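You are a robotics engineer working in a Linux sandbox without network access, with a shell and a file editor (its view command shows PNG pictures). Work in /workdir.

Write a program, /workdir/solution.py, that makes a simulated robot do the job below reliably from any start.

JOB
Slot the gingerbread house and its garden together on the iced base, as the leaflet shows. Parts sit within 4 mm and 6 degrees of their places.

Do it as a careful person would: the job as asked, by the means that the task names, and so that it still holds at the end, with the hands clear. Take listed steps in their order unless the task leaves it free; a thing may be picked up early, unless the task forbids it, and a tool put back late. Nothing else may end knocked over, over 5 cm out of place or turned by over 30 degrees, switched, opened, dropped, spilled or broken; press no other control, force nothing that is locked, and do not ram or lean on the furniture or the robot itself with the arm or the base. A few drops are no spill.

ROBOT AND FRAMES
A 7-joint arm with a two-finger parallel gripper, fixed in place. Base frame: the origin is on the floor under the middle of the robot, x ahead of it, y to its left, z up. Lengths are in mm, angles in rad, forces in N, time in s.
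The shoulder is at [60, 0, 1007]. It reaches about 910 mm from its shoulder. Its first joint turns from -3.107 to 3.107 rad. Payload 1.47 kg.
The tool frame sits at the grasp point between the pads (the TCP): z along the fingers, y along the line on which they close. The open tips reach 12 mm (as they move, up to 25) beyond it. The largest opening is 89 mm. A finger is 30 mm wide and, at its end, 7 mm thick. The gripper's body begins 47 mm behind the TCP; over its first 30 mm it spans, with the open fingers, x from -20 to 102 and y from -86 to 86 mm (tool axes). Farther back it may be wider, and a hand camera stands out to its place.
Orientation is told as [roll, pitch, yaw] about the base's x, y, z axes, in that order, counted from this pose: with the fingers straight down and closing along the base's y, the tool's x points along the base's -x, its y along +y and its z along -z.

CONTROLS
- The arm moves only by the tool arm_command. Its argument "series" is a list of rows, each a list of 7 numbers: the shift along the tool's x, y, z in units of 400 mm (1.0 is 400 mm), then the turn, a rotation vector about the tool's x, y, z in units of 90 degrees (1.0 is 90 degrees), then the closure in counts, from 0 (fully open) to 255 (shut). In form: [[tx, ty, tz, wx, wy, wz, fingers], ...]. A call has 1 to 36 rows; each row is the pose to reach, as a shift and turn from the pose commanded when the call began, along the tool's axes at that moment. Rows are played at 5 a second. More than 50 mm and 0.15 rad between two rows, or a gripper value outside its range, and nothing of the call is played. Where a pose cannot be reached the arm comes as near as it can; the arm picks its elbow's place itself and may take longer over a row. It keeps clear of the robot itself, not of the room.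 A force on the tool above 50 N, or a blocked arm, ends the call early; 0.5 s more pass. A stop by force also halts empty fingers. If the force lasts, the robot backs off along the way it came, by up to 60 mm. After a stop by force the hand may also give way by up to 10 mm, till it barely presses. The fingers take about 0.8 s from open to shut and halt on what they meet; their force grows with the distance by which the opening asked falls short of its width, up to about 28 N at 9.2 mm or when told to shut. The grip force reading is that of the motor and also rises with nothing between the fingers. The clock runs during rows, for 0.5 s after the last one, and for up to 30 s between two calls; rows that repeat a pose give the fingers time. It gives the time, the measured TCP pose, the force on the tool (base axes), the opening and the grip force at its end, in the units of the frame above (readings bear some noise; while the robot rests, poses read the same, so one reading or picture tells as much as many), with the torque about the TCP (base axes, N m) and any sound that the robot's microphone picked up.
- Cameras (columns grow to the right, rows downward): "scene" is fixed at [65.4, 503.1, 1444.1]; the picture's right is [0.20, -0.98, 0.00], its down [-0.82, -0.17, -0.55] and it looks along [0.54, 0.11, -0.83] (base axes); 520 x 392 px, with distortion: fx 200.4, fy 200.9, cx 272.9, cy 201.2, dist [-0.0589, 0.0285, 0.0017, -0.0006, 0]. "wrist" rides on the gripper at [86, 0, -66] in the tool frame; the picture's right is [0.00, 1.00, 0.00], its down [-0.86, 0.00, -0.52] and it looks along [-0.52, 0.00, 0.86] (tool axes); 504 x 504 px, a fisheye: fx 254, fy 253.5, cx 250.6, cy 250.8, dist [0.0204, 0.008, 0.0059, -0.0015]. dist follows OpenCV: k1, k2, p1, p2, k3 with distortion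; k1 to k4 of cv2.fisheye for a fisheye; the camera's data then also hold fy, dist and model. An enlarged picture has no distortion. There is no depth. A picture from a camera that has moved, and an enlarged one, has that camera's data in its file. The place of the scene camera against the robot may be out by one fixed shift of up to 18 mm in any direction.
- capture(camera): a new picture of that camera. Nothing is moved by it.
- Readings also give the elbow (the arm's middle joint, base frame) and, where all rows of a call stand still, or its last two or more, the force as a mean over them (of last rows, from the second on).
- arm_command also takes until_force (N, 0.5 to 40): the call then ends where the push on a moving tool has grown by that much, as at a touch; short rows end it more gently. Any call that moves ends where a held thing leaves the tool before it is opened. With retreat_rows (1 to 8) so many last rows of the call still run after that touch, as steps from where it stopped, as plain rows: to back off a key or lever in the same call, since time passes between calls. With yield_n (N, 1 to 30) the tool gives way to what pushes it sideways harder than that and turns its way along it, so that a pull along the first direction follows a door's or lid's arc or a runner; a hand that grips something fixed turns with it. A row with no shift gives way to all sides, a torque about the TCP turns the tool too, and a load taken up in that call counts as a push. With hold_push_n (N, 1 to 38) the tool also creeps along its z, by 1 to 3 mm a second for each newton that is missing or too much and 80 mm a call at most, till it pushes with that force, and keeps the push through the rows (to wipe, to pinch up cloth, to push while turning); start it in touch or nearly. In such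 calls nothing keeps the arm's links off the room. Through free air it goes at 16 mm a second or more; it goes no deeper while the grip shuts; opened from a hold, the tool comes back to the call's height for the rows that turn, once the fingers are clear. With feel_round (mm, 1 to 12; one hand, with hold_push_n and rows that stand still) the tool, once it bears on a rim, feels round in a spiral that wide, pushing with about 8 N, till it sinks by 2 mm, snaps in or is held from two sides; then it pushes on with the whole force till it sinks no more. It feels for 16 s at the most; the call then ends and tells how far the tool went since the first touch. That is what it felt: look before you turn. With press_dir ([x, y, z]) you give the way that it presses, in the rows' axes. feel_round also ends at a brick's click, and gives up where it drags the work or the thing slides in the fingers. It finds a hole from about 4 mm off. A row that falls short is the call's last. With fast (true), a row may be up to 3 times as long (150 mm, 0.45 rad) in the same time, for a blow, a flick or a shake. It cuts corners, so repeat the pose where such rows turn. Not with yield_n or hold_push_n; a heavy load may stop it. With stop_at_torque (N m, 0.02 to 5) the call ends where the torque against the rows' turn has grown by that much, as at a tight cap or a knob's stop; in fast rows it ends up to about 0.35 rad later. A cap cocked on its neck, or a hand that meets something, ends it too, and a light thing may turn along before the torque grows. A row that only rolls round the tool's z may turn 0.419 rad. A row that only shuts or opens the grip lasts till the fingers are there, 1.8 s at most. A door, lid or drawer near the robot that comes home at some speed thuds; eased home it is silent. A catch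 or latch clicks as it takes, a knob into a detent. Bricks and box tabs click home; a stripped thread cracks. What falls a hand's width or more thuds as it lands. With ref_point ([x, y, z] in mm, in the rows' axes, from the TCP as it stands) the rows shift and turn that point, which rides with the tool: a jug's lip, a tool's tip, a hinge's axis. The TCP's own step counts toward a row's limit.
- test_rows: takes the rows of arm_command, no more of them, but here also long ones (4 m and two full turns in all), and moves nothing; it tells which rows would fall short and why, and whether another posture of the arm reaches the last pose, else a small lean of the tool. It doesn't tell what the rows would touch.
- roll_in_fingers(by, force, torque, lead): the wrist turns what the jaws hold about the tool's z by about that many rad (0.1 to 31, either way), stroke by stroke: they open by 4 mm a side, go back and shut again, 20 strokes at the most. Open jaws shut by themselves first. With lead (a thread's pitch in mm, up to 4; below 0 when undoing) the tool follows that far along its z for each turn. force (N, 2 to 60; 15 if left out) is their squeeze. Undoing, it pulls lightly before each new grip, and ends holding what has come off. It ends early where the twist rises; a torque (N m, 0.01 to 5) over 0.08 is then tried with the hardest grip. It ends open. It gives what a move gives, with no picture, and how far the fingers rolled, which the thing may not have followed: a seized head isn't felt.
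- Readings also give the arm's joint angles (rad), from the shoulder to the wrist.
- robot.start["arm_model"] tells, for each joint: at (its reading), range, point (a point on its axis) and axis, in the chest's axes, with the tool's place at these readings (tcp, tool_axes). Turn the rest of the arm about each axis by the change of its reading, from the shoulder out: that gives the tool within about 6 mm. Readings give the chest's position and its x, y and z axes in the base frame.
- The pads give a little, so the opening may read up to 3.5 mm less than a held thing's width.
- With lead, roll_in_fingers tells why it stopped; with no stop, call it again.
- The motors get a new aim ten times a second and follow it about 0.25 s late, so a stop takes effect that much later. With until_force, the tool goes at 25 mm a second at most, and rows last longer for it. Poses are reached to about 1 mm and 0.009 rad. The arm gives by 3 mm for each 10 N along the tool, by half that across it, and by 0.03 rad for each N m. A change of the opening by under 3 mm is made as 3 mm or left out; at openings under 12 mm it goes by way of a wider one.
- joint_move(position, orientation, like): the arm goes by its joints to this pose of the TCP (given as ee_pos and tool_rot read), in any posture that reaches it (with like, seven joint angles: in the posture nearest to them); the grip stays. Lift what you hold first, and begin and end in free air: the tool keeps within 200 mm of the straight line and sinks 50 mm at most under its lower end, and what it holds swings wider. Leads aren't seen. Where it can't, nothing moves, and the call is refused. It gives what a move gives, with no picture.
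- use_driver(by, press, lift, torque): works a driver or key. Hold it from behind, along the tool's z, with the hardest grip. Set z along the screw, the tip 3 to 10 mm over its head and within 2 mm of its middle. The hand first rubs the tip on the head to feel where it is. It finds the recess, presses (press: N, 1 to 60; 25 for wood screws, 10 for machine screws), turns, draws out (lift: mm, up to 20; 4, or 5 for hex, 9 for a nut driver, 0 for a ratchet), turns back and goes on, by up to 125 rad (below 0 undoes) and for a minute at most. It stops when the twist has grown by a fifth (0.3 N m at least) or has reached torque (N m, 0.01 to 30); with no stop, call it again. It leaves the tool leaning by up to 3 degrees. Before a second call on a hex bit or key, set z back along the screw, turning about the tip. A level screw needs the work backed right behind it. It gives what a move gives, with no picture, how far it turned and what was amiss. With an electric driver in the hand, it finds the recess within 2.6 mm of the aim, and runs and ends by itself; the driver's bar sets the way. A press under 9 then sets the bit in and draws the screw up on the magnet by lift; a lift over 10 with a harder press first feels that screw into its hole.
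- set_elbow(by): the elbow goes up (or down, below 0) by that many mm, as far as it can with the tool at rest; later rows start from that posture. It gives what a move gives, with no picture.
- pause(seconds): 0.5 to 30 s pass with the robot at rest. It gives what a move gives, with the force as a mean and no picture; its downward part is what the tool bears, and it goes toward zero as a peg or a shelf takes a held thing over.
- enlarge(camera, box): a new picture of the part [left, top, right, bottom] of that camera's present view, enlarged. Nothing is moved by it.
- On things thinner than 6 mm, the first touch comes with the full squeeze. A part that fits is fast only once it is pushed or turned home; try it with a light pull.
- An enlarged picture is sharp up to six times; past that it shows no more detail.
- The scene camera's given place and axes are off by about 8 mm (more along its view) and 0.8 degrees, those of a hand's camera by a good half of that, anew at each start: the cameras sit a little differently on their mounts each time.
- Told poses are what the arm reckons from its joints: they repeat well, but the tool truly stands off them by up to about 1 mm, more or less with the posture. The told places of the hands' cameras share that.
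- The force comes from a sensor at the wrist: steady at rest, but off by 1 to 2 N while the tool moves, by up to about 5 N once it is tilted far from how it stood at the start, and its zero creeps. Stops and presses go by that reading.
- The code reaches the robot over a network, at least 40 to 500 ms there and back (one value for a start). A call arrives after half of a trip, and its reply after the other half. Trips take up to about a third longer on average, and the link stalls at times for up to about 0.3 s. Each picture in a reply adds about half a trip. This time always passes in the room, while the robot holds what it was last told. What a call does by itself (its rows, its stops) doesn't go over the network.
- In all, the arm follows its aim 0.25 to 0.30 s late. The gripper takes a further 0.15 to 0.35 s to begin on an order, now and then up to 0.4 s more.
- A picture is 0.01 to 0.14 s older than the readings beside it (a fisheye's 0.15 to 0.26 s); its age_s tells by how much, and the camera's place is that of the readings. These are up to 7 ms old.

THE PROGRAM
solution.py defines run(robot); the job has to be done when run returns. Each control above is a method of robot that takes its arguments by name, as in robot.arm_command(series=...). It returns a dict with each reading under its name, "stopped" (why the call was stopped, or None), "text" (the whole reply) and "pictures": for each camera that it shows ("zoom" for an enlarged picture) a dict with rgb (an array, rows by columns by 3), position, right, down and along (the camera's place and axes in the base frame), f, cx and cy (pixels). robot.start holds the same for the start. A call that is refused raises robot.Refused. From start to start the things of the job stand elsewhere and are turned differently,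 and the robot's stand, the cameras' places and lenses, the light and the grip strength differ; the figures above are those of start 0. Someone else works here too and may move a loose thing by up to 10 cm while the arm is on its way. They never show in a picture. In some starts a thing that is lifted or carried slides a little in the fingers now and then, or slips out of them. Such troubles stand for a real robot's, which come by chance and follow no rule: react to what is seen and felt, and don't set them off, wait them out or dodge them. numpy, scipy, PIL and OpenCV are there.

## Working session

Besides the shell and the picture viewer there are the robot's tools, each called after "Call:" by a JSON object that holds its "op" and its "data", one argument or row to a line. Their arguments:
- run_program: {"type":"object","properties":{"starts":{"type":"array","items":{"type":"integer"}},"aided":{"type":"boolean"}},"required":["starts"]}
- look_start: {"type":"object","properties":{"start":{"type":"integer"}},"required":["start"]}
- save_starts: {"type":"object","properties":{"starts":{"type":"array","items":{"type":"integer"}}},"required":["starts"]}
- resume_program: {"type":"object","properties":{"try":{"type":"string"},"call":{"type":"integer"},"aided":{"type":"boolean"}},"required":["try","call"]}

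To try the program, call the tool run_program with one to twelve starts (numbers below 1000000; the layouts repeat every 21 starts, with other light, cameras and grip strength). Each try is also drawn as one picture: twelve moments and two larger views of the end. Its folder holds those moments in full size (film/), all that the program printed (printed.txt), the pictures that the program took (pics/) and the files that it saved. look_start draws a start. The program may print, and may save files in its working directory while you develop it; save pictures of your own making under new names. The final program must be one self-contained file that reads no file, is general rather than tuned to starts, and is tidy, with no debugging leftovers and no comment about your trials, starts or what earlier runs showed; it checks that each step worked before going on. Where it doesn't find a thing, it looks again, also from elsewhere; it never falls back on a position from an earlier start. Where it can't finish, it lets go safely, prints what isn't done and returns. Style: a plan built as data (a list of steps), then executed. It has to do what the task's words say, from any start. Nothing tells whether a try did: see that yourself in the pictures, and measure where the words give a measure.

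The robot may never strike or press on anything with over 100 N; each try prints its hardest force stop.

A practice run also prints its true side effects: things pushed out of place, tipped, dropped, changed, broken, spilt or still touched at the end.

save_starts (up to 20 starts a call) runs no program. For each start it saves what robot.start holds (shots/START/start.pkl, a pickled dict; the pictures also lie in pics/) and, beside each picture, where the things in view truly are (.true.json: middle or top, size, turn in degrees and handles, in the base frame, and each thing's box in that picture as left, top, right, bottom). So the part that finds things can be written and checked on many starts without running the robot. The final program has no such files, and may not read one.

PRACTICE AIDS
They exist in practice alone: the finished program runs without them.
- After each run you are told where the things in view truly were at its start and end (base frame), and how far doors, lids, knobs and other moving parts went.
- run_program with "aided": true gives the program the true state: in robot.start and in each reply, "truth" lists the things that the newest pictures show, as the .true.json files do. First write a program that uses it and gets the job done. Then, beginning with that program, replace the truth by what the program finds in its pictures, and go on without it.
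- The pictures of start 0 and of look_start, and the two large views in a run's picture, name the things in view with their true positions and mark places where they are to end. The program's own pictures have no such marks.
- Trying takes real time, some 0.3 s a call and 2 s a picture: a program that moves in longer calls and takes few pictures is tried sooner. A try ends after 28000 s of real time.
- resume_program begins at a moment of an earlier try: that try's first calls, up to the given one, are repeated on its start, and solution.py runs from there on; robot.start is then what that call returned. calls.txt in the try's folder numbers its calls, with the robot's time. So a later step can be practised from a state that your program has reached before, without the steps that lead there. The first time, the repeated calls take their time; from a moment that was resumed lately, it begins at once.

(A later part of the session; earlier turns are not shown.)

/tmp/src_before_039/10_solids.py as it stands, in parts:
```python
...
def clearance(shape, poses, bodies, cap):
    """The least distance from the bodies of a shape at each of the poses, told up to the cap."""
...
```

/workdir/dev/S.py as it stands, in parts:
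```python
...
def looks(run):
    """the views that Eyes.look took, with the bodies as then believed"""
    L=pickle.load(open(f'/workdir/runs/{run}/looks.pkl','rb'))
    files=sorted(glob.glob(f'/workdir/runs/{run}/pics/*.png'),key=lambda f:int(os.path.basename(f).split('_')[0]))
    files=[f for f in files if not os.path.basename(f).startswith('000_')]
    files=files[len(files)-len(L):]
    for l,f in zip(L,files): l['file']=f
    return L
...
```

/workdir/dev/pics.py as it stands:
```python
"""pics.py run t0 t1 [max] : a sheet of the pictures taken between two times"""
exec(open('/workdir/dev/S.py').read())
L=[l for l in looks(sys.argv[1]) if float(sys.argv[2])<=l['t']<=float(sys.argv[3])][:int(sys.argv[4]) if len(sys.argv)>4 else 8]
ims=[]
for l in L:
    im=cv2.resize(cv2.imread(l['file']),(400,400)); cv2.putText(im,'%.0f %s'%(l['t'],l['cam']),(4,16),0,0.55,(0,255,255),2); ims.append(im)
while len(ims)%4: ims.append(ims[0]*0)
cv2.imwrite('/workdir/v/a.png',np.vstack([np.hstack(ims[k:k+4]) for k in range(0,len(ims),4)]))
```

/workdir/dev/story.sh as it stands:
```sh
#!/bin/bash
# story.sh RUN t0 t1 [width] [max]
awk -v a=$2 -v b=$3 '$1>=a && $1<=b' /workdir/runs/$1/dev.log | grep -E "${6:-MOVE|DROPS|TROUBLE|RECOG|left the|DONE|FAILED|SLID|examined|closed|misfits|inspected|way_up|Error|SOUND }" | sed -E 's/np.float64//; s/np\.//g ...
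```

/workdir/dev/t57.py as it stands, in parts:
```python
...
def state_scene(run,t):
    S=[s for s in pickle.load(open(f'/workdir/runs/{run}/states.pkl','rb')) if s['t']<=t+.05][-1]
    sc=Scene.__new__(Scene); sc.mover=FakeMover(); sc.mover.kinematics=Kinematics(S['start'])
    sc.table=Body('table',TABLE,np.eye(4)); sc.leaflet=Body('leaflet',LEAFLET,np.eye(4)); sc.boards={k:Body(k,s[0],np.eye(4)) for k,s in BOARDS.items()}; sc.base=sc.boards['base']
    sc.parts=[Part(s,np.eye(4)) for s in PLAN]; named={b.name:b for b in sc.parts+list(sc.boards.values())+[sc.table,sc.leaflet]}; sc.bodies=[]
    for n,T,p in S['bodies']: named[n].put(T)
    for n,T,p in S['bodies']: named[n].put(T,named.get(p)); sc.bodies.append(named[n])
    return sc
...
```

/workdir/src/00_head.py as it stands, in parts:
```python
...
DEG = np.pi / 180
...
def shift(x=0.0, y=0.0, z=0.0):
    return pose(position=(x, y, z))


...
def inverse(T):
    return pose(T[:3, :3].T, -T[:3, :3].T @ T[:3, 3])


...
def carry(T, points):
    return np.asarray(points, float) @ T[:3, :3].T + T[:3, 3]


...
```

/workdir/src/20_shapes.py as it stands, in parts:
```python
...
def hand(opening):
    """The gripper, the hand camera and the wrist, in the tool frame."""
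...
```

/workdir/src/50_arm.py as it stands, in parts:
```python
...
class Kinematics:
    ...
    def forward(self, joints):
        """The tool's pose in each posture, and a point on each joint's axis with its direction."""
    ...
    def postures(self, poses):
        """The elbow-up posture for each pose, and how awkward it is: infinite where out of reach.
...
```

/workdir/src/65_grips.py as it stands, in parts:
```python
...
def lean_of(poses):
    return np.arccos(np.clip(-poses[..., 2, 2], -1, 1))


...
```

View /workdir/v/a.png

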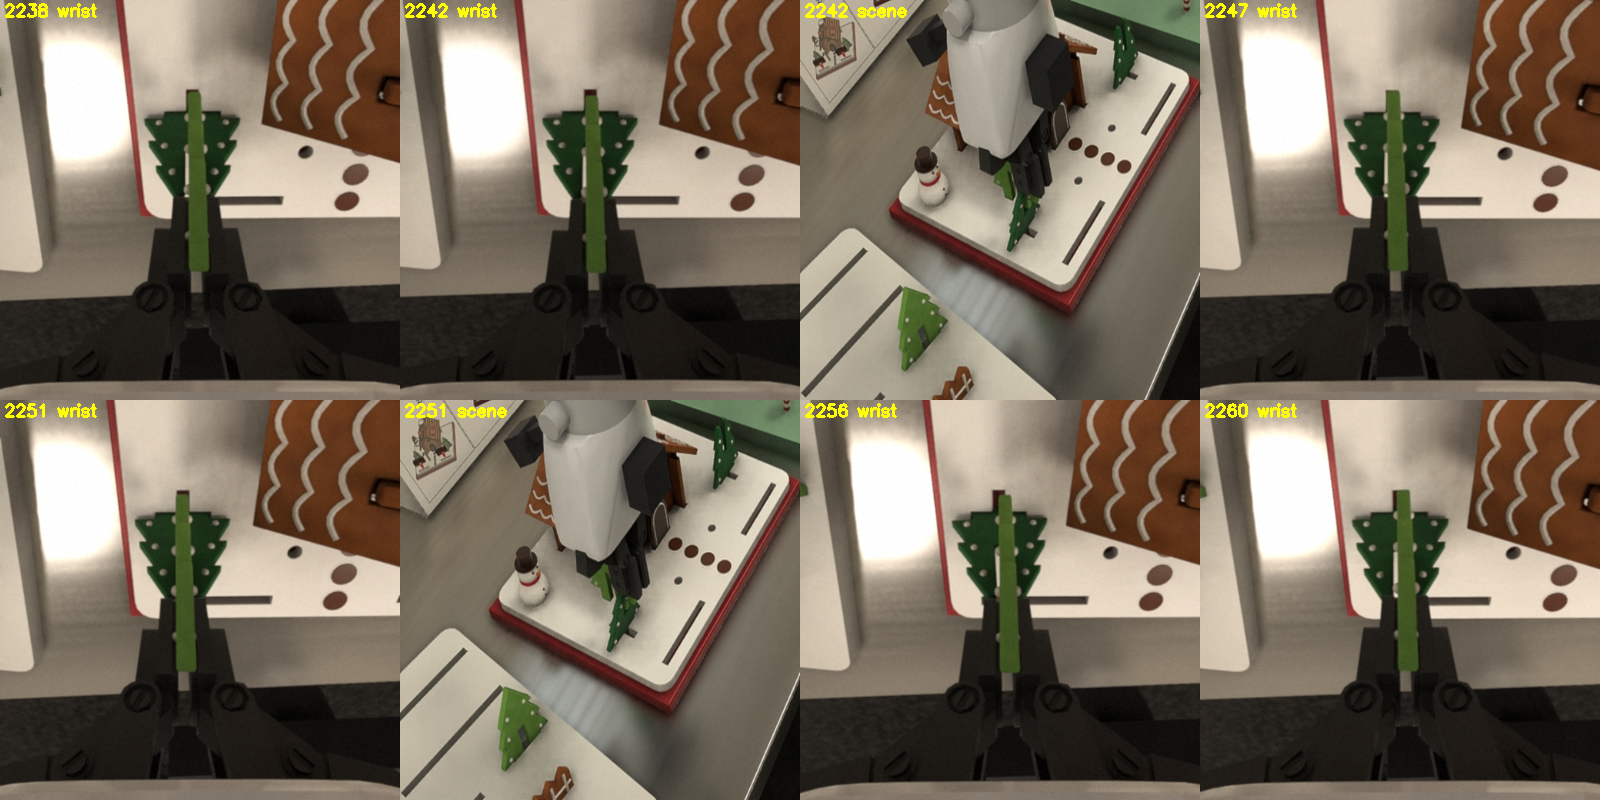

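```bash
cd /workdir; awk '$1>2123 && $1<2197' runs/045_start102/dev.log | grep -E "PROBE|examined|STOP|SOUNDED" | sed -E 's/ +/ /g' | cut -c1-120 | head -14; echo; awk '$1>2740' runs/045_start102/dev.log | grep -E "PROBE|grip \(|TROUBLE" | sed -E 's/ +/ /g' | cut -c1-120 | head -12; python3 dev/pics.py 045_start102 2760 2800 4
```

```text
2145.6 PROBE [0. 0.] at [ 0.27 0.53 9.03 0.06 -0.23 -0.08] F [-0.58 1.68 5.2 ] end 1.5
2152.9 PROBE [-1.2 0.3] at [-1.47 -0.11 9.19 0.15 -0.13 -0.01] F [-0.24 0.79 2.6 ] end -0.4
2172.5 SOUNDED False IH [ 0.2 0.6 0. 0. -0.2 -0. ]
2185.7 STOP stopped in row 9: the force on the tool changed by as much as was aske [-0.6, 0.2, 1.4] w 4.4
2185.7 PROBE [-1. 0.7] at [-0.56 0.47 -0.05 -0.13 0.32 0.43] F [0.29 0.21 1.6 ] end -1.9
2196.7 examined True [-0.8 1. 0.1 0.3 0.2 1.1] 

2740.2 grip (array([-25., 0., 42.]), array([1., 0., 0.]), 'lean 0 0 cost 4.3', 'w', np.float64(6.0), 'to', array([102., 
2788.5 PROBE [0. 0.] at [-0.05 0.48 0.14 -0.08 0.13 0.03] F [-0.29 -0.31 1.2 ] end -0.6
2795.4 grip (array([12., 0., 72.]), array([-1. , 0. , 0.2]), 'lean 11 10 cost 4.2', 'w', np.float64(8.0), 'to', array([-
2840.6 PROBE [0. 0.] at [-0.46 0.17 -0.84 -0.14 0.16 -0.11] F [-0.13 0.5 3.2 ] end 0.1
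2848.6 grip (array([12., 0., 72.]), array([-1. , 0. , 0.2]), 'lean 11 10 cost 4.2', 'w', np.float64(8.0), 'to', array([ 
2886.1 PROBE [0. 0.] at [-0.12 0.37 0.27 0.16 -0.13 0.29] F [ 0.09 0.2 -0.1 ] end -0.1
2893.1 grip (array([ 0., 0., 42.]), array([-1., 0., 0.]), 'lean 0 0 cost 1.9', 'w', np.float64(6.0), 'to', array([-78., 
2931.0 PROBE [0. 0.] at [-0.06 -0. -0.09 -0.03 0.1 0.15] F [ 0.21 -0.29 0.3 ] end -2.5
2936.7 grip (array([ 0., 0., 42.]), array([-1., 0., 0.]), 'lean 0 0 cost 2.9', 'w', np.float64(6.0), 'to', array([ 78., 
2974.7 PROBE [0. 0.] at [ 0.08 -0.26 -0.61 -0.08 0.14 -0.06] F [-0.2 -0.01 0.9 ] end 1.6
```

View /workdir/v/a.png

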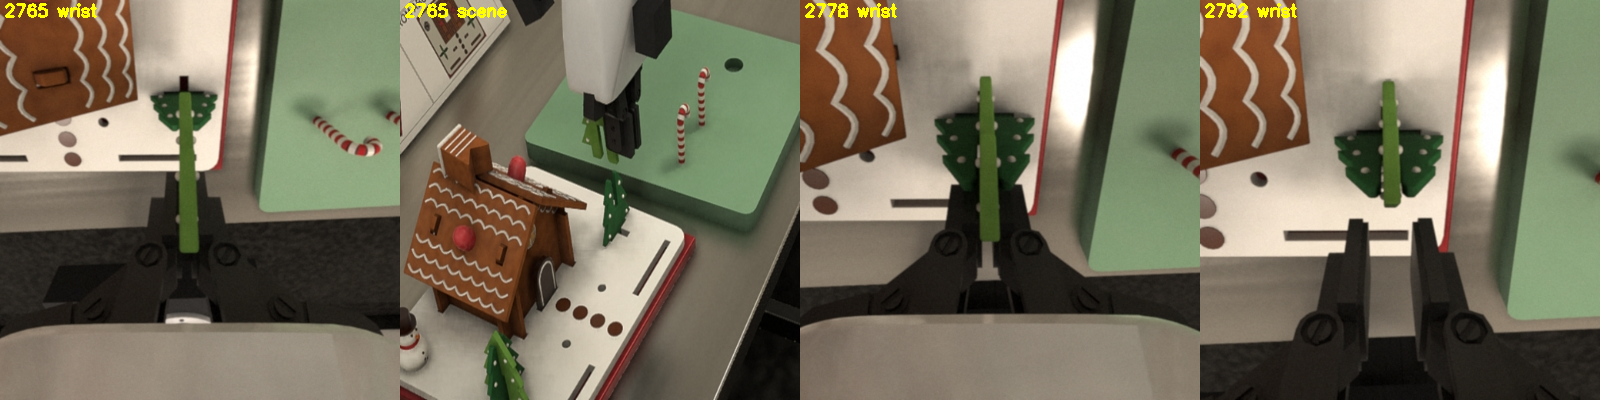

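```bash
cd /workdir; dev/story.sh 045_start102 2974 3400 150 40 "MOVE|TROUBLE|RECOG|DONE|closed|inspected.*False|SOUND |examined False|grip \(" ; echo; dev/story.sh 045_start102 900 1340 150 30 "MOVE|TROUBLE|RECOG|DONE|examined|SOUND |STOP"; grep -o "^ *[0-9.]* .*chimney [0-9]*/[0-9.]*" runs/045_start102/dev.log | sed -E 's/^ *([0-9.]*) .*chimney/\1/' | tr '\n' ' ' | cut -c1-1500
```

```text
2981.2 DONE right fence [-0. 0. 0. -0. 0. 0.] rounds 1
3019.7 examined False [ 0. -0. -0. 0. -0. 0.] 
3036.1 examined False [ 0. -0. -0. 0. -0. 0.] 
3036.1 inspected chimney False
3120.5 MOVE chimney
3134.3 RECOGNISE (False_, False_) [571. 78. 768.] [570.9 77.9 877.4] [-0. -0. 1.] 
3175.6 RECOGNISE (True_, False_) [531. 80. 768.] [439.5 144.5 779.3] [0.54 0.18 0.82] 
3203.2 RECOGNISE (True_, False_) [439. 144. 779.] [441.8 175.1 786. ] [-0.58 0.16 0.8 ] 
3225.6 RECOGNISE (True_, False_) [442. 175. 786.] [425.1 44.9 782.6] [-0.84 -0.44 0.32] 
3249.8 RECOGNISE (False_, False_) [ 511. -228. 768.] [425.1 44.9 782.6] [-0.84 -0.44 0.32] 
3279.6 RECOGNISE (False_, False_) [554. 406. 768.] [425.1 44.9 782.6] [-0.84 -0.44 0.32] 

 906.1 examined True [-0.7 0.6 1.1 -1. 0.2 -0.5] 
 906.1 DONE snowman [-0. 0. 0. -0. -0. 0.] rounds 3
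 906.1 MOVE left roof panel
 952.8 STOP  6: forcee [0.7, 0.6, 0.5] w 16.8
 968.0 examined True [-0.2 0.6 2.7 4.7 0.8 0. ] 
 978.0 examined True [-0.1 0.2 3.1 4.5 0.3 -0. ] 
1153.8 TROUBLE the left roof panel won't go in
1196.7 STOP  5: forcee [1.1, 0.4, 0.4] w 17.2
1212.0 examined True [ 0.3 0.1 -0.8 0.2 -0.3 0.1] 
1212.0 DONE left roof panel [-0. 0. 0. -0. -0. -0.] rounds 3
1212.0 MOVE right roof panel
1259.3 STOP  14: force [0.9, 0.0, -0.2] w 16.8
1275.5 examined True [ 0.3 -0. -0.1 -0.1 -0.4 -0.2] 
1275.5 DONE right roof panel [-0. 0. -0. -0. 0. -0.] rounds 1
1275.5 MOVE chimney
1316.2 examined True [ 0.1 0.7 0.1 0. -0. -0.3] 
1316.2 DONE chimney [ 0. -0. -0. -0. -0. 0.] rounds 1
1316.2 MOVE left dark tree half
53.2 138/0.73 827.7 119/0.63 834.9 41/0.63 847.2 261/0.76 1284.8 121/0.71 1286.9 156/0.92 1300.9 38/0.97 1304.1 35/0.92 1316.2 156/0.73 1352.2 91/0.92 1617.5 88/0.93 1710.9 88/0.98 1809.3 89/0.88 1915.4 91/0.90 2301.6 0/0.00 2613.8 0/0.00 2690.6 0/0.00 3019.7 37/0.16 3019.7 5/0.02 3019.7 22/0.09 3019.7 23/0.09 3019.7 19/0.08 3019.7 22/0.09 3036.1 18/0.08 3036.1 8/0.03 3036.1 20/0.08 3036.1 27/0.10 3036.1 16/0.07 3036.1 22/0.09 3134.3 7/0.09 3134.3 11/0.06 3134.3 16/0.17 3134.3 1/0.03 3134.3 0/0.01 3134.3 15/0.16 3134.3 12/0.22 3134.3 5/0.08 3134.3 19/0.50 3134.3 49/0.16 3134.3 58/0.18 3134.3 57/0.21 3134.3 1/0.04 3134.3 1/0.04 3134.3 1/0.04 3134.3 0/0.00 3134.3 0/0.01 3134.3 1/0.04 3134.3 0/0.01 3134.3 0/0.00 3134.3 2/0.09 3134.3 2/0.09 3134.3 3/0.05 3134.3 3/0.05 3134.3 1/0.02 3134.3 1/0.02 3134.3 6/0.08 3134.3 11/0.06 3134.3 16/0.17 3134.3 3/0.08 3134.3 0/0.01 3134.3 14/0.15 3134.3 12/0.21 3134.3 19/0.30 3134.3 22/0.58 3134.3 69/0.22 3134.3 56/0.17 3134.3 56/0.21 3175.6 32/0.18 3175.6 34/0.17 3175.6 10/0.10 3175.6 14/0.03 3175.6 10/0.03 3175.6 36/0.34 3175.6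 2/0.03 3175.6 23/0.12 3175.6 1/0.02 3175.6 53/0.21 3175.6 58/0.24 3175.6 49/0.19 3175.6 64/0.27 3175.6 64/0.25 3175.6 32/0.13 3175.6 64/0.25 3175.6 22/0.09 3175.6 53/0.21 3175.6 30/0.13 3175.6 32/0.12 3175.6 64/0.27 3175.6 40/0.14 3175.6 32/0.12 3175.6 34/0.14 3175.6 26/0.11 3175.6 30/0.13 3175.6 39/0.18 3175.6 39/0.17 3175.6 32/0.13 3175.6 22/0.09 3175.6 34/0.14 3175.6 39/0.17 3175.6 53/0.21 3175.6 26/0.11 3175.6 40/0.
```

```bash
cd /workdir; cat dev/pics.py; awk '$1>1915 && $1<2310' runs/045_start102/dev.log | grep -E " base +\[|STOP|SHORT|UNTANG|jump|elbow|route|closed" | grep -v "route \[ *-\?0\. *-\?0\. *-\?0\.\] \[ *-\?0\. *-\?0\. *-\?0\.\]" | sed -E 's/ +/ /g' | cut -c1-130 | awk '!/base \[-?0\.|base \[ 0\./' | head -50
```

```text
"""pics.py run t0 t1 [max] : a sheet of the pictures taken between two times"""
exec(open('/workdir/dev/S.py').read())
L=[l for l in looks(sys.argv[1]) if float(sys.argv[2])<=l['t']<=float(sys.argv[3])][:int(sys.argv[4]) if len(sys.argv)>4 else 8]
ims=[]
for l in L:
    im=cv2.resize(cv2.imread(l['file']),(400,400)); cv2.putText(im,'%.0f %s'%(l['t'],l['cam']),(4,16),0,0.55,(0,255,255),2); ims.append(im)
while len(ims)%4: ims.append(ims[0]*0)
cv2.imwrite('/workdir/v/a.png',np.vstack([np.hstack(ims[k:k+4]) for k in range(0,len(ims),4)]))
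1915.4 misfits base ['left side wall', 'right side wall', 'door', 'back gable', 'front gable']
1964.6 closed 51.2 F 13.6 joints [ 0.04 0.8 0.39 1.62 -0.98 0.57 -2.21]
1967.7 route [ 0. 0. 110.] [ 0. -0. 35.] 0.5s
1978.5 STOP stopped in row 16: the force on the tool changed by as much as was ask [0.0, 0.3, 0.4] w 51.2
1981.9 route [ 0. 0. 35.] [0. 0. 0.] 0.2s
1987.1 route [-0. 0. 0.] [ 0. 0. 35.] 0.2s
1996.8 elbow [ 0.35 1.08 -0.61 1.26 -0.44 1.52 2.18] [ 0.08 0.99 -0.17 1.23 -0.77 1.65 2.33] 1.6s
2008.5 route [ 0. 0. 35.] [ 0. -0. 0.] 0.2s
2038.6 route [0. 0. 0.] [ 0. -0. 35.] 0.1s
2044.0 route [ 0. 0. 35.] [0. 0. 0.] 0.1s
2048.0 route [0. 0. 0.] [ 0. -0. 35.] 0.1s
2052.3 route [-0. 0. 35.] [0. 0. 0.] 0.1s
2062.3 route [0. 0. 0.] [ 0. 0. 35.] 0.1s
2075.2 closed 34.0 F 12.4 joints [-0.15 0.94 -0.08 1.46 -0.92 1.5 2.45]
2078.0 route [ 0. 0. 35.] [ 0. 0. 160.] 0.8s
2100.9 STOP stopped in row 9: the force on the tool changed by as much as was aske [0.0, 0.3, 0.7] w 34.0
2104.2 route [ 0. 0. 35.] [0. 0. 0.] 0.3s
2123.8 SHORT [ 0.26 -3.59 0.77 1.14 0.12 0.83] [-0.45 0.21 0.82 2.44 -0.3 0.55 -0.96] turn about the tool's z of: [4.189, -2.618] 
2123.8 closed 5.2 F 26.8 joints [-0.45 0.21 0.82 2.44 -0.3 0.55 -0.96]
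2126.6 route [ 0. 0. 35.] [-60. 3. 35.] 0.5s
2132.2 SHORT [ 2.41 -4.08 0.68 0.65 0.1 -1.1 ] [-0.81 -0.15 0.85 2.5 0.18 0.73 0.82] allow a turn about the tool's z of: [2.793, -
2135.1 base [-2.05 -7.5 -0.06 -0.1 0.06 1.99] 
2185.7 STOP stopped in row 9: the force on the tool changed by as much as was aske [-0.6, 0.2, 1.4] w 4.4
2189.0 route [ 0. 0. 35.] [ 0. 0. 35.] 0.3s
2202.8 elbow [-0.68 1.11 0.99 1.11 -0.78 1.74 -0.97] [-0.26 0.87 0.15 1.16 -0.15 1.55 -1.28] 1.6s
2202.8 route [ 0. 0. 70.] [ 0. -0. 35.] 0.3s
2207.8 SHORT [ 2.13 -1.88 2.14 0.36 0.25 0.17] [ 0.48 0.62 -0.09 1.26 0.11 1.37 1.33] allow a turn about the tool's z of: [1.92, -
2217.5 closed 5.2 F 27.1 joints [ 0.82 0.73 -0.18 1.49 0.14 0.94 2.39]
2219.7 route [-0. 0. 70.] [ 0. 0. 35.] 0.2s
2236.8 STOP stopped in row 22: the force on the tool changed by as much as was ask [-0.7, 0.5, 0.9] w 5.2
2240.7 STOP stopped in row 6: the force on the tool changed by as much as was aske [-0.2, 0.4, 0.7] w 5.2
2245.8 STOP stopped in row 7: the force on the tool changed by as much as was aske [-0.6, 0.6, 1.4] w 5.2
2249.5 STOP stopped in row 6: the force on the tool changed by as much as was aske [-0.8, 0.5, 0.4] w 5.2
2254.5 STOP stopped in row 7: the force on the tool changed by as much as was aske [-0.4, 0.5, 0.2] w 5.2
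2258.6 STOP stopped in row 7: the force on the tool changed by as much as was aske [-0.5, 0.7, 1.1] w 5.2
2263.6 STOP stopped in row 6: the force on the tool changed by as much as was aske [-0.4, 0.3, 0.9] w 5.2
2267.8 STOP stopped in row 8: the force on the tool changed by as much as was aske [-0.9, 0.5, 0.7] w 5.2
2273.0 STOP stopped in row 7: the force on the tool changed by as much as was aske [-0.5, 0.9, 0.4] w 5.2
2277.0 STOP stopped in row 7: the force on the tool changed by as much as was aske [-0.2, 0.8, 0.4] w 5.2
2282.2 STOP stopped in row 7: the force on the tool changed by as much as was aske [-0.7, 1.0, 1.3] w 5.2
2286.6 STOP stopped in row 8: the force on the tool changed by as much as was aske [-0.3, 0.5, 0.2] w 5.2
2291.5 STOP stopped in row 6: the force on the tool changed by as much as was aske [-0.5, 0.0, 0.7] w 5.2
2295.9 STOP stopped in row 9: the force on the tool changed by as much as was aske [-0.5, 0.6, 0.5] w 5.2
2297.4 route [ 0. 0. 70.] [0. 0. 0.] 0.2s
```

```bash
cd /workdir; python3 dev/pics.py 045_start102 2100 2150 8; awk '$1>2107 && $1<2136' runs/045_start102/dev.log | grep -v "grip None" | sed -E 's/ +/ /g' | cut -c1-210 | head -40
```

```text
2107.6 fit685 0.1s right_dark_tree_half 248/0.73
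2107.6 right dark tree half [0.52 4.95 0.93 2.46 0.22 0.21] 
2107.6 examined True [-179.5 -54. 0.9 2.5 0.2 0.2] 
2107.6 grip (array([ 0., 0., 42.]), array([-1., 0., 0.]), 'lean 2 0 cost 0.3', 'w', np.float64(6.0), 'to', array([102., -35., -9.])) 0.3s
2109.5 route [ 0. -0. 0.] [0. 0. 0.] 0.2s
2114.8 fit686 0.1s right_dark_tree_half 81/0.61
2114.8 Frame [-2.01 0.61 -0. -0. 0. 2.69] 
2114.8 measured True 
2116.6 fit687 0.1s right_dark_tree_half 84/0.52
2116.6 Frame [ 0.86 0.18 -0. -0. -0. 3.01] 
2116.6 measured True 
2119.7 guarded True None [0.0, 0.3, 0.5]
2122.0 guarded True None [-0.2, 0.4, 0.4]
2123.8 SHORT [ 0.26 -3.59 0.77 1.14 0.12 0.83] [-0.45 0.21 0.82 2.44 -0.3 0.55 -0.96] turn about the tool's z of: [4.189, -2.618] chest position: [-0.1, 0.0, 1006.8] chest axes: [[1.0, 0.0, 0.0002], [0.0, 1.0, 
2123.8 closed 5.2 F 26.8 joints [-0.45 0.21 0.82 2.44 -0.3 0.55 -0.96]
2123.8 way_up [ 0. 0. 30.]
2126.6 route [ 0. 0. 35.] [-60. 3. 35.] 0.5s
2132.2 SHORT [ 2.41 -4.08 0.68 0.65 0.1 -1.1 ] [-0.81 -0.15 0.85 2.5 0.18 0.73 0.82] allow a turn about the tool's z of: [2.793, -3.84] chest position: [0.0, 0.0, 1006.8] chest axes: [[1.0, 0.0, 0.0], [0.0, 1.0
2135.1 fit688 0.8s base 979/0.95 right_dark_tree_half 104/0.71 right_side_wall 38/0.97 door 51/0.46 front_gable 9/0.49
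2135.1 Camera [-0.19 0.37 0.21 0. -0. -0. ] 
2135.1 base [-2.05 -7.5 -0.06 -0.1 0.06 1.99] 
2135.1 Hold [-2.29 0.63 -0.32 0.03 0.85 -0.01] IH [-2.29 0.63 -0.32 0.03 0.85 -0.01]
2135.1 fit689 0.4s base 269/0.86 right_dark_tree_half 64/0.83 right_side_wall 0/0.00 door 0/0.00 front_gable 5/0.65
2135.1 base [ 0.07 -0.05 -0.07 0.08 -0.12 0.02] 
2135.1 Hold [ 0.25 0.72 0.01 0.02 -0. -0.03] IH [ 0.25 0.72 0.01 0.02 -0. -0.03]
2135.1 right side wall [0. 0. 0. 0. 0. 0.] 
2135.1 held [ 0.47 -3.29 27.84 0.07 -0.11 -1.86] IH [ 0.3 0.7 0. 0. -0. -0. ] w 4.4 
```

View /workdir/v/a.png

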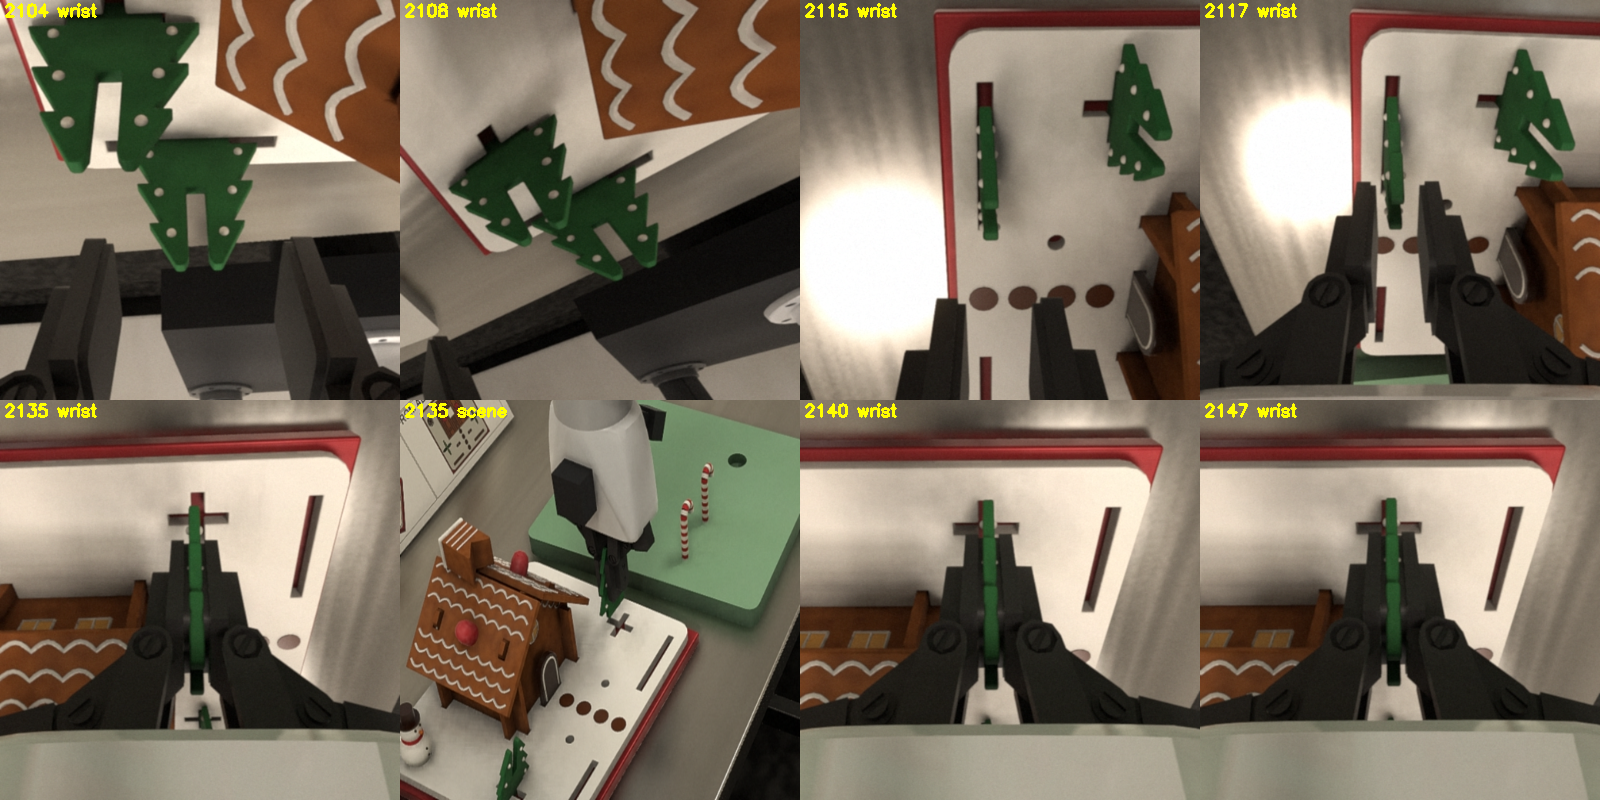

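```bash
cd /workdir; cat > dev/t66.py <<'E'
exec(open('/workdir/dev/T.py').read())
sc=state_scene('045_start102',2060); K=sc.mover.kinematics
l=[l for l in looks('045_start102') if 2103<l['t']<2105][0]; H=l['hand']@shift(z=45); ch=sc.parts[8]
print('lean',lean_of(H)/DEG, 'tool in base',carry(inverse(sc.base.pose),H[:3,3]).round(), (inverse(sc.base.pose)@H)[:3,:3].round(2))
for b in sc.bodies: 
    c=clearance(hand(44)[1],H,[b],30)[0]
    if c<30: print(b.name,round(c,1))
P=carry(inverse(H)@ch.pose,ch.shape.points); print('chimney in tool',P.min(0).round(),P.max(0).round())
q=K.postures(H)[0]; print(q); pts=K.forward(q)[1][0]; print(carry(inverse(H),pts).round())
E
python3 dev/t66.py; awk '$1>2059 && $1<2105' runs/045_start102/dev.log | grep -v "grip None" | sed -E 's/ +/ /g' | cut -c1-190 | tail -28; ls runs/045_start102/film | head -20
```

```text
lean 23.78028661465156 tool in base [-79. -73.  55.] [[ 0.01  1.    0.02]
 [ 0.92 -0.   -0.4 ]
 [-0.4   0.02 -0.92]]
base 26.6
left side wall 23.0
back gable 23.6
left roof panel 6.6
right roof panel 15.6
chimney 23.7
front gable 26.5
left dark tree half 11.8
chimney in tool [  59.   65. -123.] [ 99.  95. -77.]
[[ 0.31  0.41 -0.01  1.93  0.15  1.2   0.32]]
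[[-438.  202.  -11.]
 [-438.  202.  -11.]
 [-447.  162. -301.]
 [-398.  143. -300.]
 [ -72.   24. -247.]
 [ -72.   24. -247.]
 [   0.    0. -150.]]
2062.3 route [0. 0. 0.] [ 0. 0. 35.] 0.1s
2066.5 fit681 0.1s right_dark_tree_half 142/0.68
2066.5 Frame [ 0.33 1.01 -0. 0. -0. -0.55] 
2066.5 measured True 
2068.3 fit682 0.1s right_dark_tree_half 156/0.73
2068.3 Frame [ 0.35 -0.4 -0. 0. 0. 0.06] 
2068.3 measured True 
2071.4 guarded True None [0.2, 0.7, 0.1]
2073.7 guarded True None [0.3, 0.6, 0.1]
2075.2 closed 34.0 F 12.4 joints [-0.15 0.94 -0.08 1.46 -0.92 1.5 2.45]
2075.2 way_up [ 0. 0. 30.]
2078.0 route [ 0. 0. 35.] [ 0. 0. 160.] 0.8s
2086.0 fit683 0.2s base 110/0.99 right_dark_tree_half 66/0.45 left_dark_tree_half 85/0.62
2086.0 base [-0.09 0.41 0.86 0. 0.08 0.1 ] 
2086.0 Hold [ 0.15 0.71 0. -1.18 -0.43 0.19] IH [ 0.15 0.71 0. -1.18 -0.43 0.19]
2086.0 left dark tree half [-0.27 0.19 0.17 -0.05 0.13 -0.05] 
2086.0 held [-180.74 -58.48 25.02 -0.31 1.24 -0.42] IH [ 0.2 0.7 0. -1.2 -0.4 0.2] w 34.0 
2088.8 guarded True [-181.19 -58.78 14.1 0.19 0.35 0.1 ] [-0.3, 0.4, 0.2]
2088.8 fit684 0.2s base 61/0.98 right_dark_tree_half 61/0.47 left_dark_tree_half 85/0.60
2088.8 base [ 0.12 0.09 -0.37 -0. -0.03 0.04] 
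2088.8 Hold [-0.08 0.04 0. -0.18 -0.54 0.22] IH [ 0.08 0.75 0. -1.37 -0.97 0.41]
2088.8 left dark tree half [-0.18 0.11 0.09 -0. 0.12 -0.03] 
2088.8 held [-181.33 -59.28 14.24 -0.41 0.54 0.27] IH [ 0.1 0.8 0. -1.4 -1. 0.4] w 34.0 
2090.9 settle [-179.94 -58.69 13.99 -0.02 -0.09 0.03]
2100.9 STOP stopped in row 9: the force on the tool changed by as much as was aske [0.0, 0.3, 0.7] w 34.0
2100.9 guarded False [-179.74 -58.47 0.89 -0.02 -0.09 0.03] [0.0, 0.3, 0.7]
2100.9 PROBE [0. 0.] at [ 0.26 0.53 0.89 -0.02 -0.09 0.03] F [-0.08 -0.31 0.5 ] end 1.0
2104.2 route [ 0. 0. 35.] [0. 0. 0.] 0.3s
00_0s.png
01_50s.png
02_134s.png
03_322s.png
04_490s.png
05_746s.png
06_1043s.png
07_1285s.png
08_1604s.png
09_2195s.png
10_2703s.png
11_3300s.png
```

```bash
cd /workdir; dev/story.sh 045_start103 940 1360 130 50; echo ...; dev/story.sh 045_start103 1500 3300 120 90 "MOVE|TROUBLE|RECOG|left the|DONE|FAILED|SLID|closed|way_up|Error|SOUND |nose|inspected.*False"
```

```text
 945.7 closed 22.4 F 14.5 joints [ 0.2 0.1 -0.03 2.46 0.09 0.75 0.29]
 945.7 way_up [ 0. 0. 30.]
 953.1 STOP INJECTED drop, left the tool [0.0, 0.3, 0.1] w 14.4
 953.1 TROUBLE the arm didn't get through
 972.9 RECOGNISE (True_, True_) [450. 242. 770.] [449.3 250.2 756. ] [-0.56 0.82 -0.14] 
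1015.5 examined True [ 274.9 -157.7 6. -48.7 119.1 110.8] 
1018.4 misfits base ['door']
1030.6 examined True [0.2 0.4 0.1 0.3 0.1 0. ] 
1030.6 inspected door True
1036.1 misfits tray ['right candy cane']
1043.9 examined True [250.4 -9.7 -2.7 0.9 0.8 3.8] 
1043.9 inspected right candy cane False
1043.9 SLIDE plan (([ 24., -2., -97.]), 'presses', 'lean 20')
1116.8 RECOGNISE (True_, True_) [379. 178. 770.] [438.3 234. 758.4] [-0.78 0.61 0.12] 
1132.8 examined True [ 289.5 -171.6 1.9 -80.4 85.3 129.3] 
1136.5 misfits base ['door', 'back gable']
1148.6 examined True [ 0.2 0.4 0.1 0.4 0.2 -0. ] 
1148.6 inspected door True
1156.6 examined True [-0.7 -0.3 -0.3 -0.2 0.1 0.2] 
1156.6 inspected back gable True
1161.0 misfits tray ['right candy cane']
1168.1 examined True [250.5 -9.4 -2.8 0.8 0.8 3.6] 
1168.1 inspected right candy cane False
1168.1 SLID [438. 235. 759.] vain 0
1189.5 closed 29.6 F 19.1 joints [ 0.88 0.23 -0.21 2.38 -0.61 0.61 -0.18]
1189.5 way_up [-3.49 3.49 29.59]
1223.4 examined True [ 522. -162.5 26. 84.1 52. -21.9] 
1245.2 closed 22.0 F 15.4 joints [ 0.01 0.56 -0.38 2. 1.24 1.2 1.03]
1245.2 way_up [ 0. 0. 30.]
1284.2 examined True [ 1.3 0.3 1.2 -0.8 0.5 91. ] 
1303.7 closed 22.0 F 14.6 joints [ 0.84 0.7 0.27 1.54 -0.21 0.94 -1.67]
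1303.7 way_up [-9.49 9.49 26.83]
1354.2 examined True [-1.1 -0.5 1.3 -0.1 0.3 1.1] 
1354.2 DONE snowman [ 0. -0. 0. 0. -0. -0.] rounds 6
1354.2 MOVE left roof panel
...
1506.0 DONE chimney [ 0. -0. -0. -0. -0. 0.] rounds 1
1506.0 MOVE left dark tree half
1521.9 closed 5.6 F 23.4 joints [ 1.19 0.79 0.39 1.47 -0.34 0.95 -0.83]
1528.5 STOP INJECTED drop, left the tool [0.3, 0.3, 0.3] w 2.0
1528.5 TROUBLE the arm didn't get through
1565.8 RECOGNISE (True_, False_) [245. 508. 770.] [207.4 567.1 836.9] [-1. -0.03 0.06] 
1591.1 RECOGNISE (True_, False_) [207. 567. 837.] [210.7 573. 829.4] [-0.67 0.4 0.63] 
1609.2 RECOGNISE (True_, True_) [211. 573. 829.] [206.7 568.9 826. ] [ 0.76 -0.06 0.65] 
1668.9 inspected right light tree half False
1682.3 closed 5.6 F 9.1 joints [1.04 0.45 0.18 1.94 0.69 0.63 1.36]
1685.0 closed 5.6 F 23.7 joints [1.04 0.45 0.18 1.94 0.69 0.64 1.36]
1685.0 way_up [ 3.49 3.49 29.59]
1754.3 closed 5.6 F 23.4 joints [ 1.09 0.43 0.05 1.98 -0.18 0.8 2.13]
1786.8 DONE left dark tree half [ 0. 0. 0. -0. 0. -0.] rounds 4
1786.8 MOVE right dark tree half
1801.7 closed 5.6 F 9.2 joints [ 1.36 0.92 0.32 1.21 -0.29 1.06 -0.77]
1804.4 closed 5.2 F 23.3 joints [ 1.36 0.93 0.32 1.19 -0.29 1.07 -0.77]
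1806.6 SOUND ['heard: thud']
1813.5 STOP INJECTED drop, left the tool [0.3, 0.5, 0.6] w 0.0
1813.5 TROUBLE the arm didn't get through
1832.6 RECOGNISE (True_, True_) [258. 548. 770.] [274.7 503.5 759. ] [0.46 0.88 0.14] 
1898.9 inspected left dark tree half False
1903.1 MOVE left dark tree half
1917.7 closed 5.6 F 23.0 joints [ 0.88 0.4 0.22 2.06 -0.13 0.68 -1.07]
1942.6 DONE left dark tree half [ 0. 0. 0. -0. 0. -0.] rounds 5
1942.6 MOVE right dark tree half
1942.6 SLIDE plan (([ 18., 3., -62.]), 'presses', 'lean 20')
1994.0 RECOGNISE (True_, False_) [321. 549. 770.] [275.9 511.4 754. ] [-0.08 -0.96 0.26] 
2009.7 RECOGNISE (True_, True_) [276. 511. 754.] [276.1 511.7 757.6] [-0.28 -0.92 0.28] 
2058.6 SLID [276. 513. 757.] vain 0
2058.6 SLIDE plan (([ -6., -3., -10.]), 'presses', 'lean 20')
2103.1 RECOGNISE (True_, True_) [285. 520. 770.] [276.3 513.7 753.3] [-0.26 -0.96 0.08] 
2150.3 SLID [277. 514. 753.] vain 1
2150.3 SLIDE plan (([ -25., -12., -137.]), 'presses', 'lean 20')
2210.8 RECOGNISE (True_, True_) [375. 609. 770.] [275.3 513.5 752.2] [0.25 0.97 0.06] 
2283.6 inspected snowman False
2301.2 SLID [276. 514. 753.] vain 2
2301.2 MOVE snowman
2314.1 RECOGNISE (True_, True_) [367. 536. 770.] [374.5 544.7 780.4] [ 0.44 -0.73 0.53] 
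2314.1 nose True [356.6 528.29 765.41] [0.63 0.58 0.53] -55.2
2335.9 nose True [356.83 528.76 765.62] [0.62 0.57 0.55] -56.2
2382.3 closed 21.2 F 14.0 joints [ 1.24 0.88 -0.33 1.22 0.29 1.21 0.14]
2382.3 way_up [ 4.93 0. 29.59]
2477.9 nose True [366.78 536.86 755.85] [ 0.01 -0.03 1. ] -138.6
2490.9 closed 22.0 F 14.6 joints [ 1.09 0.66 -0.06 1.58 0.07 0.88 1.32]
2490.9 way_up [-4.93 0. 29.59]
2533.7 nose True [366.75 534.62 755.2 ] [0.02 0. 1. ] -48.1
2533.7 DONE snowman [ 0. -0. 0. -0. 0. -0.] rounds 9
2533.7 MOVE right dark tree half
2533.7 SLIDE plan (([-3., -1., 16.]), 'pushes', 'lean 0')
2570.4 RECOGNISE (True_, False_) [265. 502. 770.] [270.3 507.5 750.7] [0.2 0.97 0.13] 
2587.2 RECOGNISE (True_, False_) [270. 508. 751.] [268.4 508.7 752.1] [0.37 0.91 0.17] 
2608.5 RECOGNISE (True_, True_) [268. 509. 752.] [268.1 508.8 753.5] [-0.34 -0.94 0.1 ] 
2659.7 SLID [269. 509. 753.] vain 0
2659.7 SLIDE plan (([ -13., -12., -139.]), 'presses', 'lean 20')
2716.7 RECOGNISE (True_, False_) [368. 606. 770.] [265.2 510. 749.5] [-0.24 -0.97 -0.01] 
2735.2 RECOGNISE (True_, True_) [265. 510. 749.] [265.3 511.7 751.3] [-0.29 -0.96 -0.06] 
2814.1 inspected snowman False
2822.0 SLID [263. 511. 754.] vain 1
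2822.0 MOVE snowman
2839.9 RECOGNISE (True_, True_) [368. 536. 770.] [374.9 541.6 785. ] [0.11 0.55 0.83] 
2839.9 nose True [362.05 532.02 761.42] [0.45 0.33 0.83] -63.5
2861.6 nose True [362.11 532.5 760.78] [0.45 0.34 0.82] -64.2
2892.7 closed 21.2 F 13.8 joints [ 0.94 0.87 0.32 1.25 -0.55 1.25 -1.98]
2892.7 way_up [ 4.93 0. 29.59]
2937.2 nose True [367.11 534.85 755.18] [0.01 0. 1. ] -47.6
2937.2 DONE snowman [ 0. -0. 0. 0. -0. -0.] rounds 11
2937.2 MOVE right dark tree half
2937.2 SLIDE plan (([ 8., -0., -140.]), 'presses', 'lean 20')
2991.1 RECOGNISE (True_, True_) [367. 608. 770.] [264.7 512.6 753.5] [-0.26 -0.95 -0.16] 
3058.6 inspected snowman False
3066.3 SLID [266. 512. 751.] vain 2
3066.3 MOVE snowman
3084.3 RECOGNISE (True_, True_) [369. 536. 770.] [376.8 544.2 780.4] [ 0.21 -0.82 0.53] 
3084.3 nose True [358.88 527.87 765.41] [0.63 0.57 0.53] -55.3
3105.3 nose True [358.45 528.45 765.15] [0.62 0.56 0.55] -55.8
3123.8 FAILED snowman
3123.8 MOVE right dark tree half
3123.8 SLIDE plan (([-3., 1., 12.]), 'presses', 'lean 20')
3163.6 RECOGNISE (True_, False_) [258. 501. 770.] [266.3 512.7 748.9] [-0.13 -0.99 -0.03] 
3181.3 RECOGNISE (True_, False_) [266. 513. 749.] [267.3 513.3 747.8] [-0.06 -0.99 -0.09] 
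3201.8 RECOGNISE (True_, True_) [267. 513. 748.] [266. 513.5 751.7] [-0.21 -0.98 -0.02] 
3245.1 SLID [266. 513. 751.] vain 3
3245.1 SLIDE plan (([-5., 0., 17.]), 'pushes', 'lean 20')
3283.1 RECOGNISE (True_, False_) [256. 499. 770.] [262.2 508.3 749.7] [-0.27 -0.96 0. ] 
```

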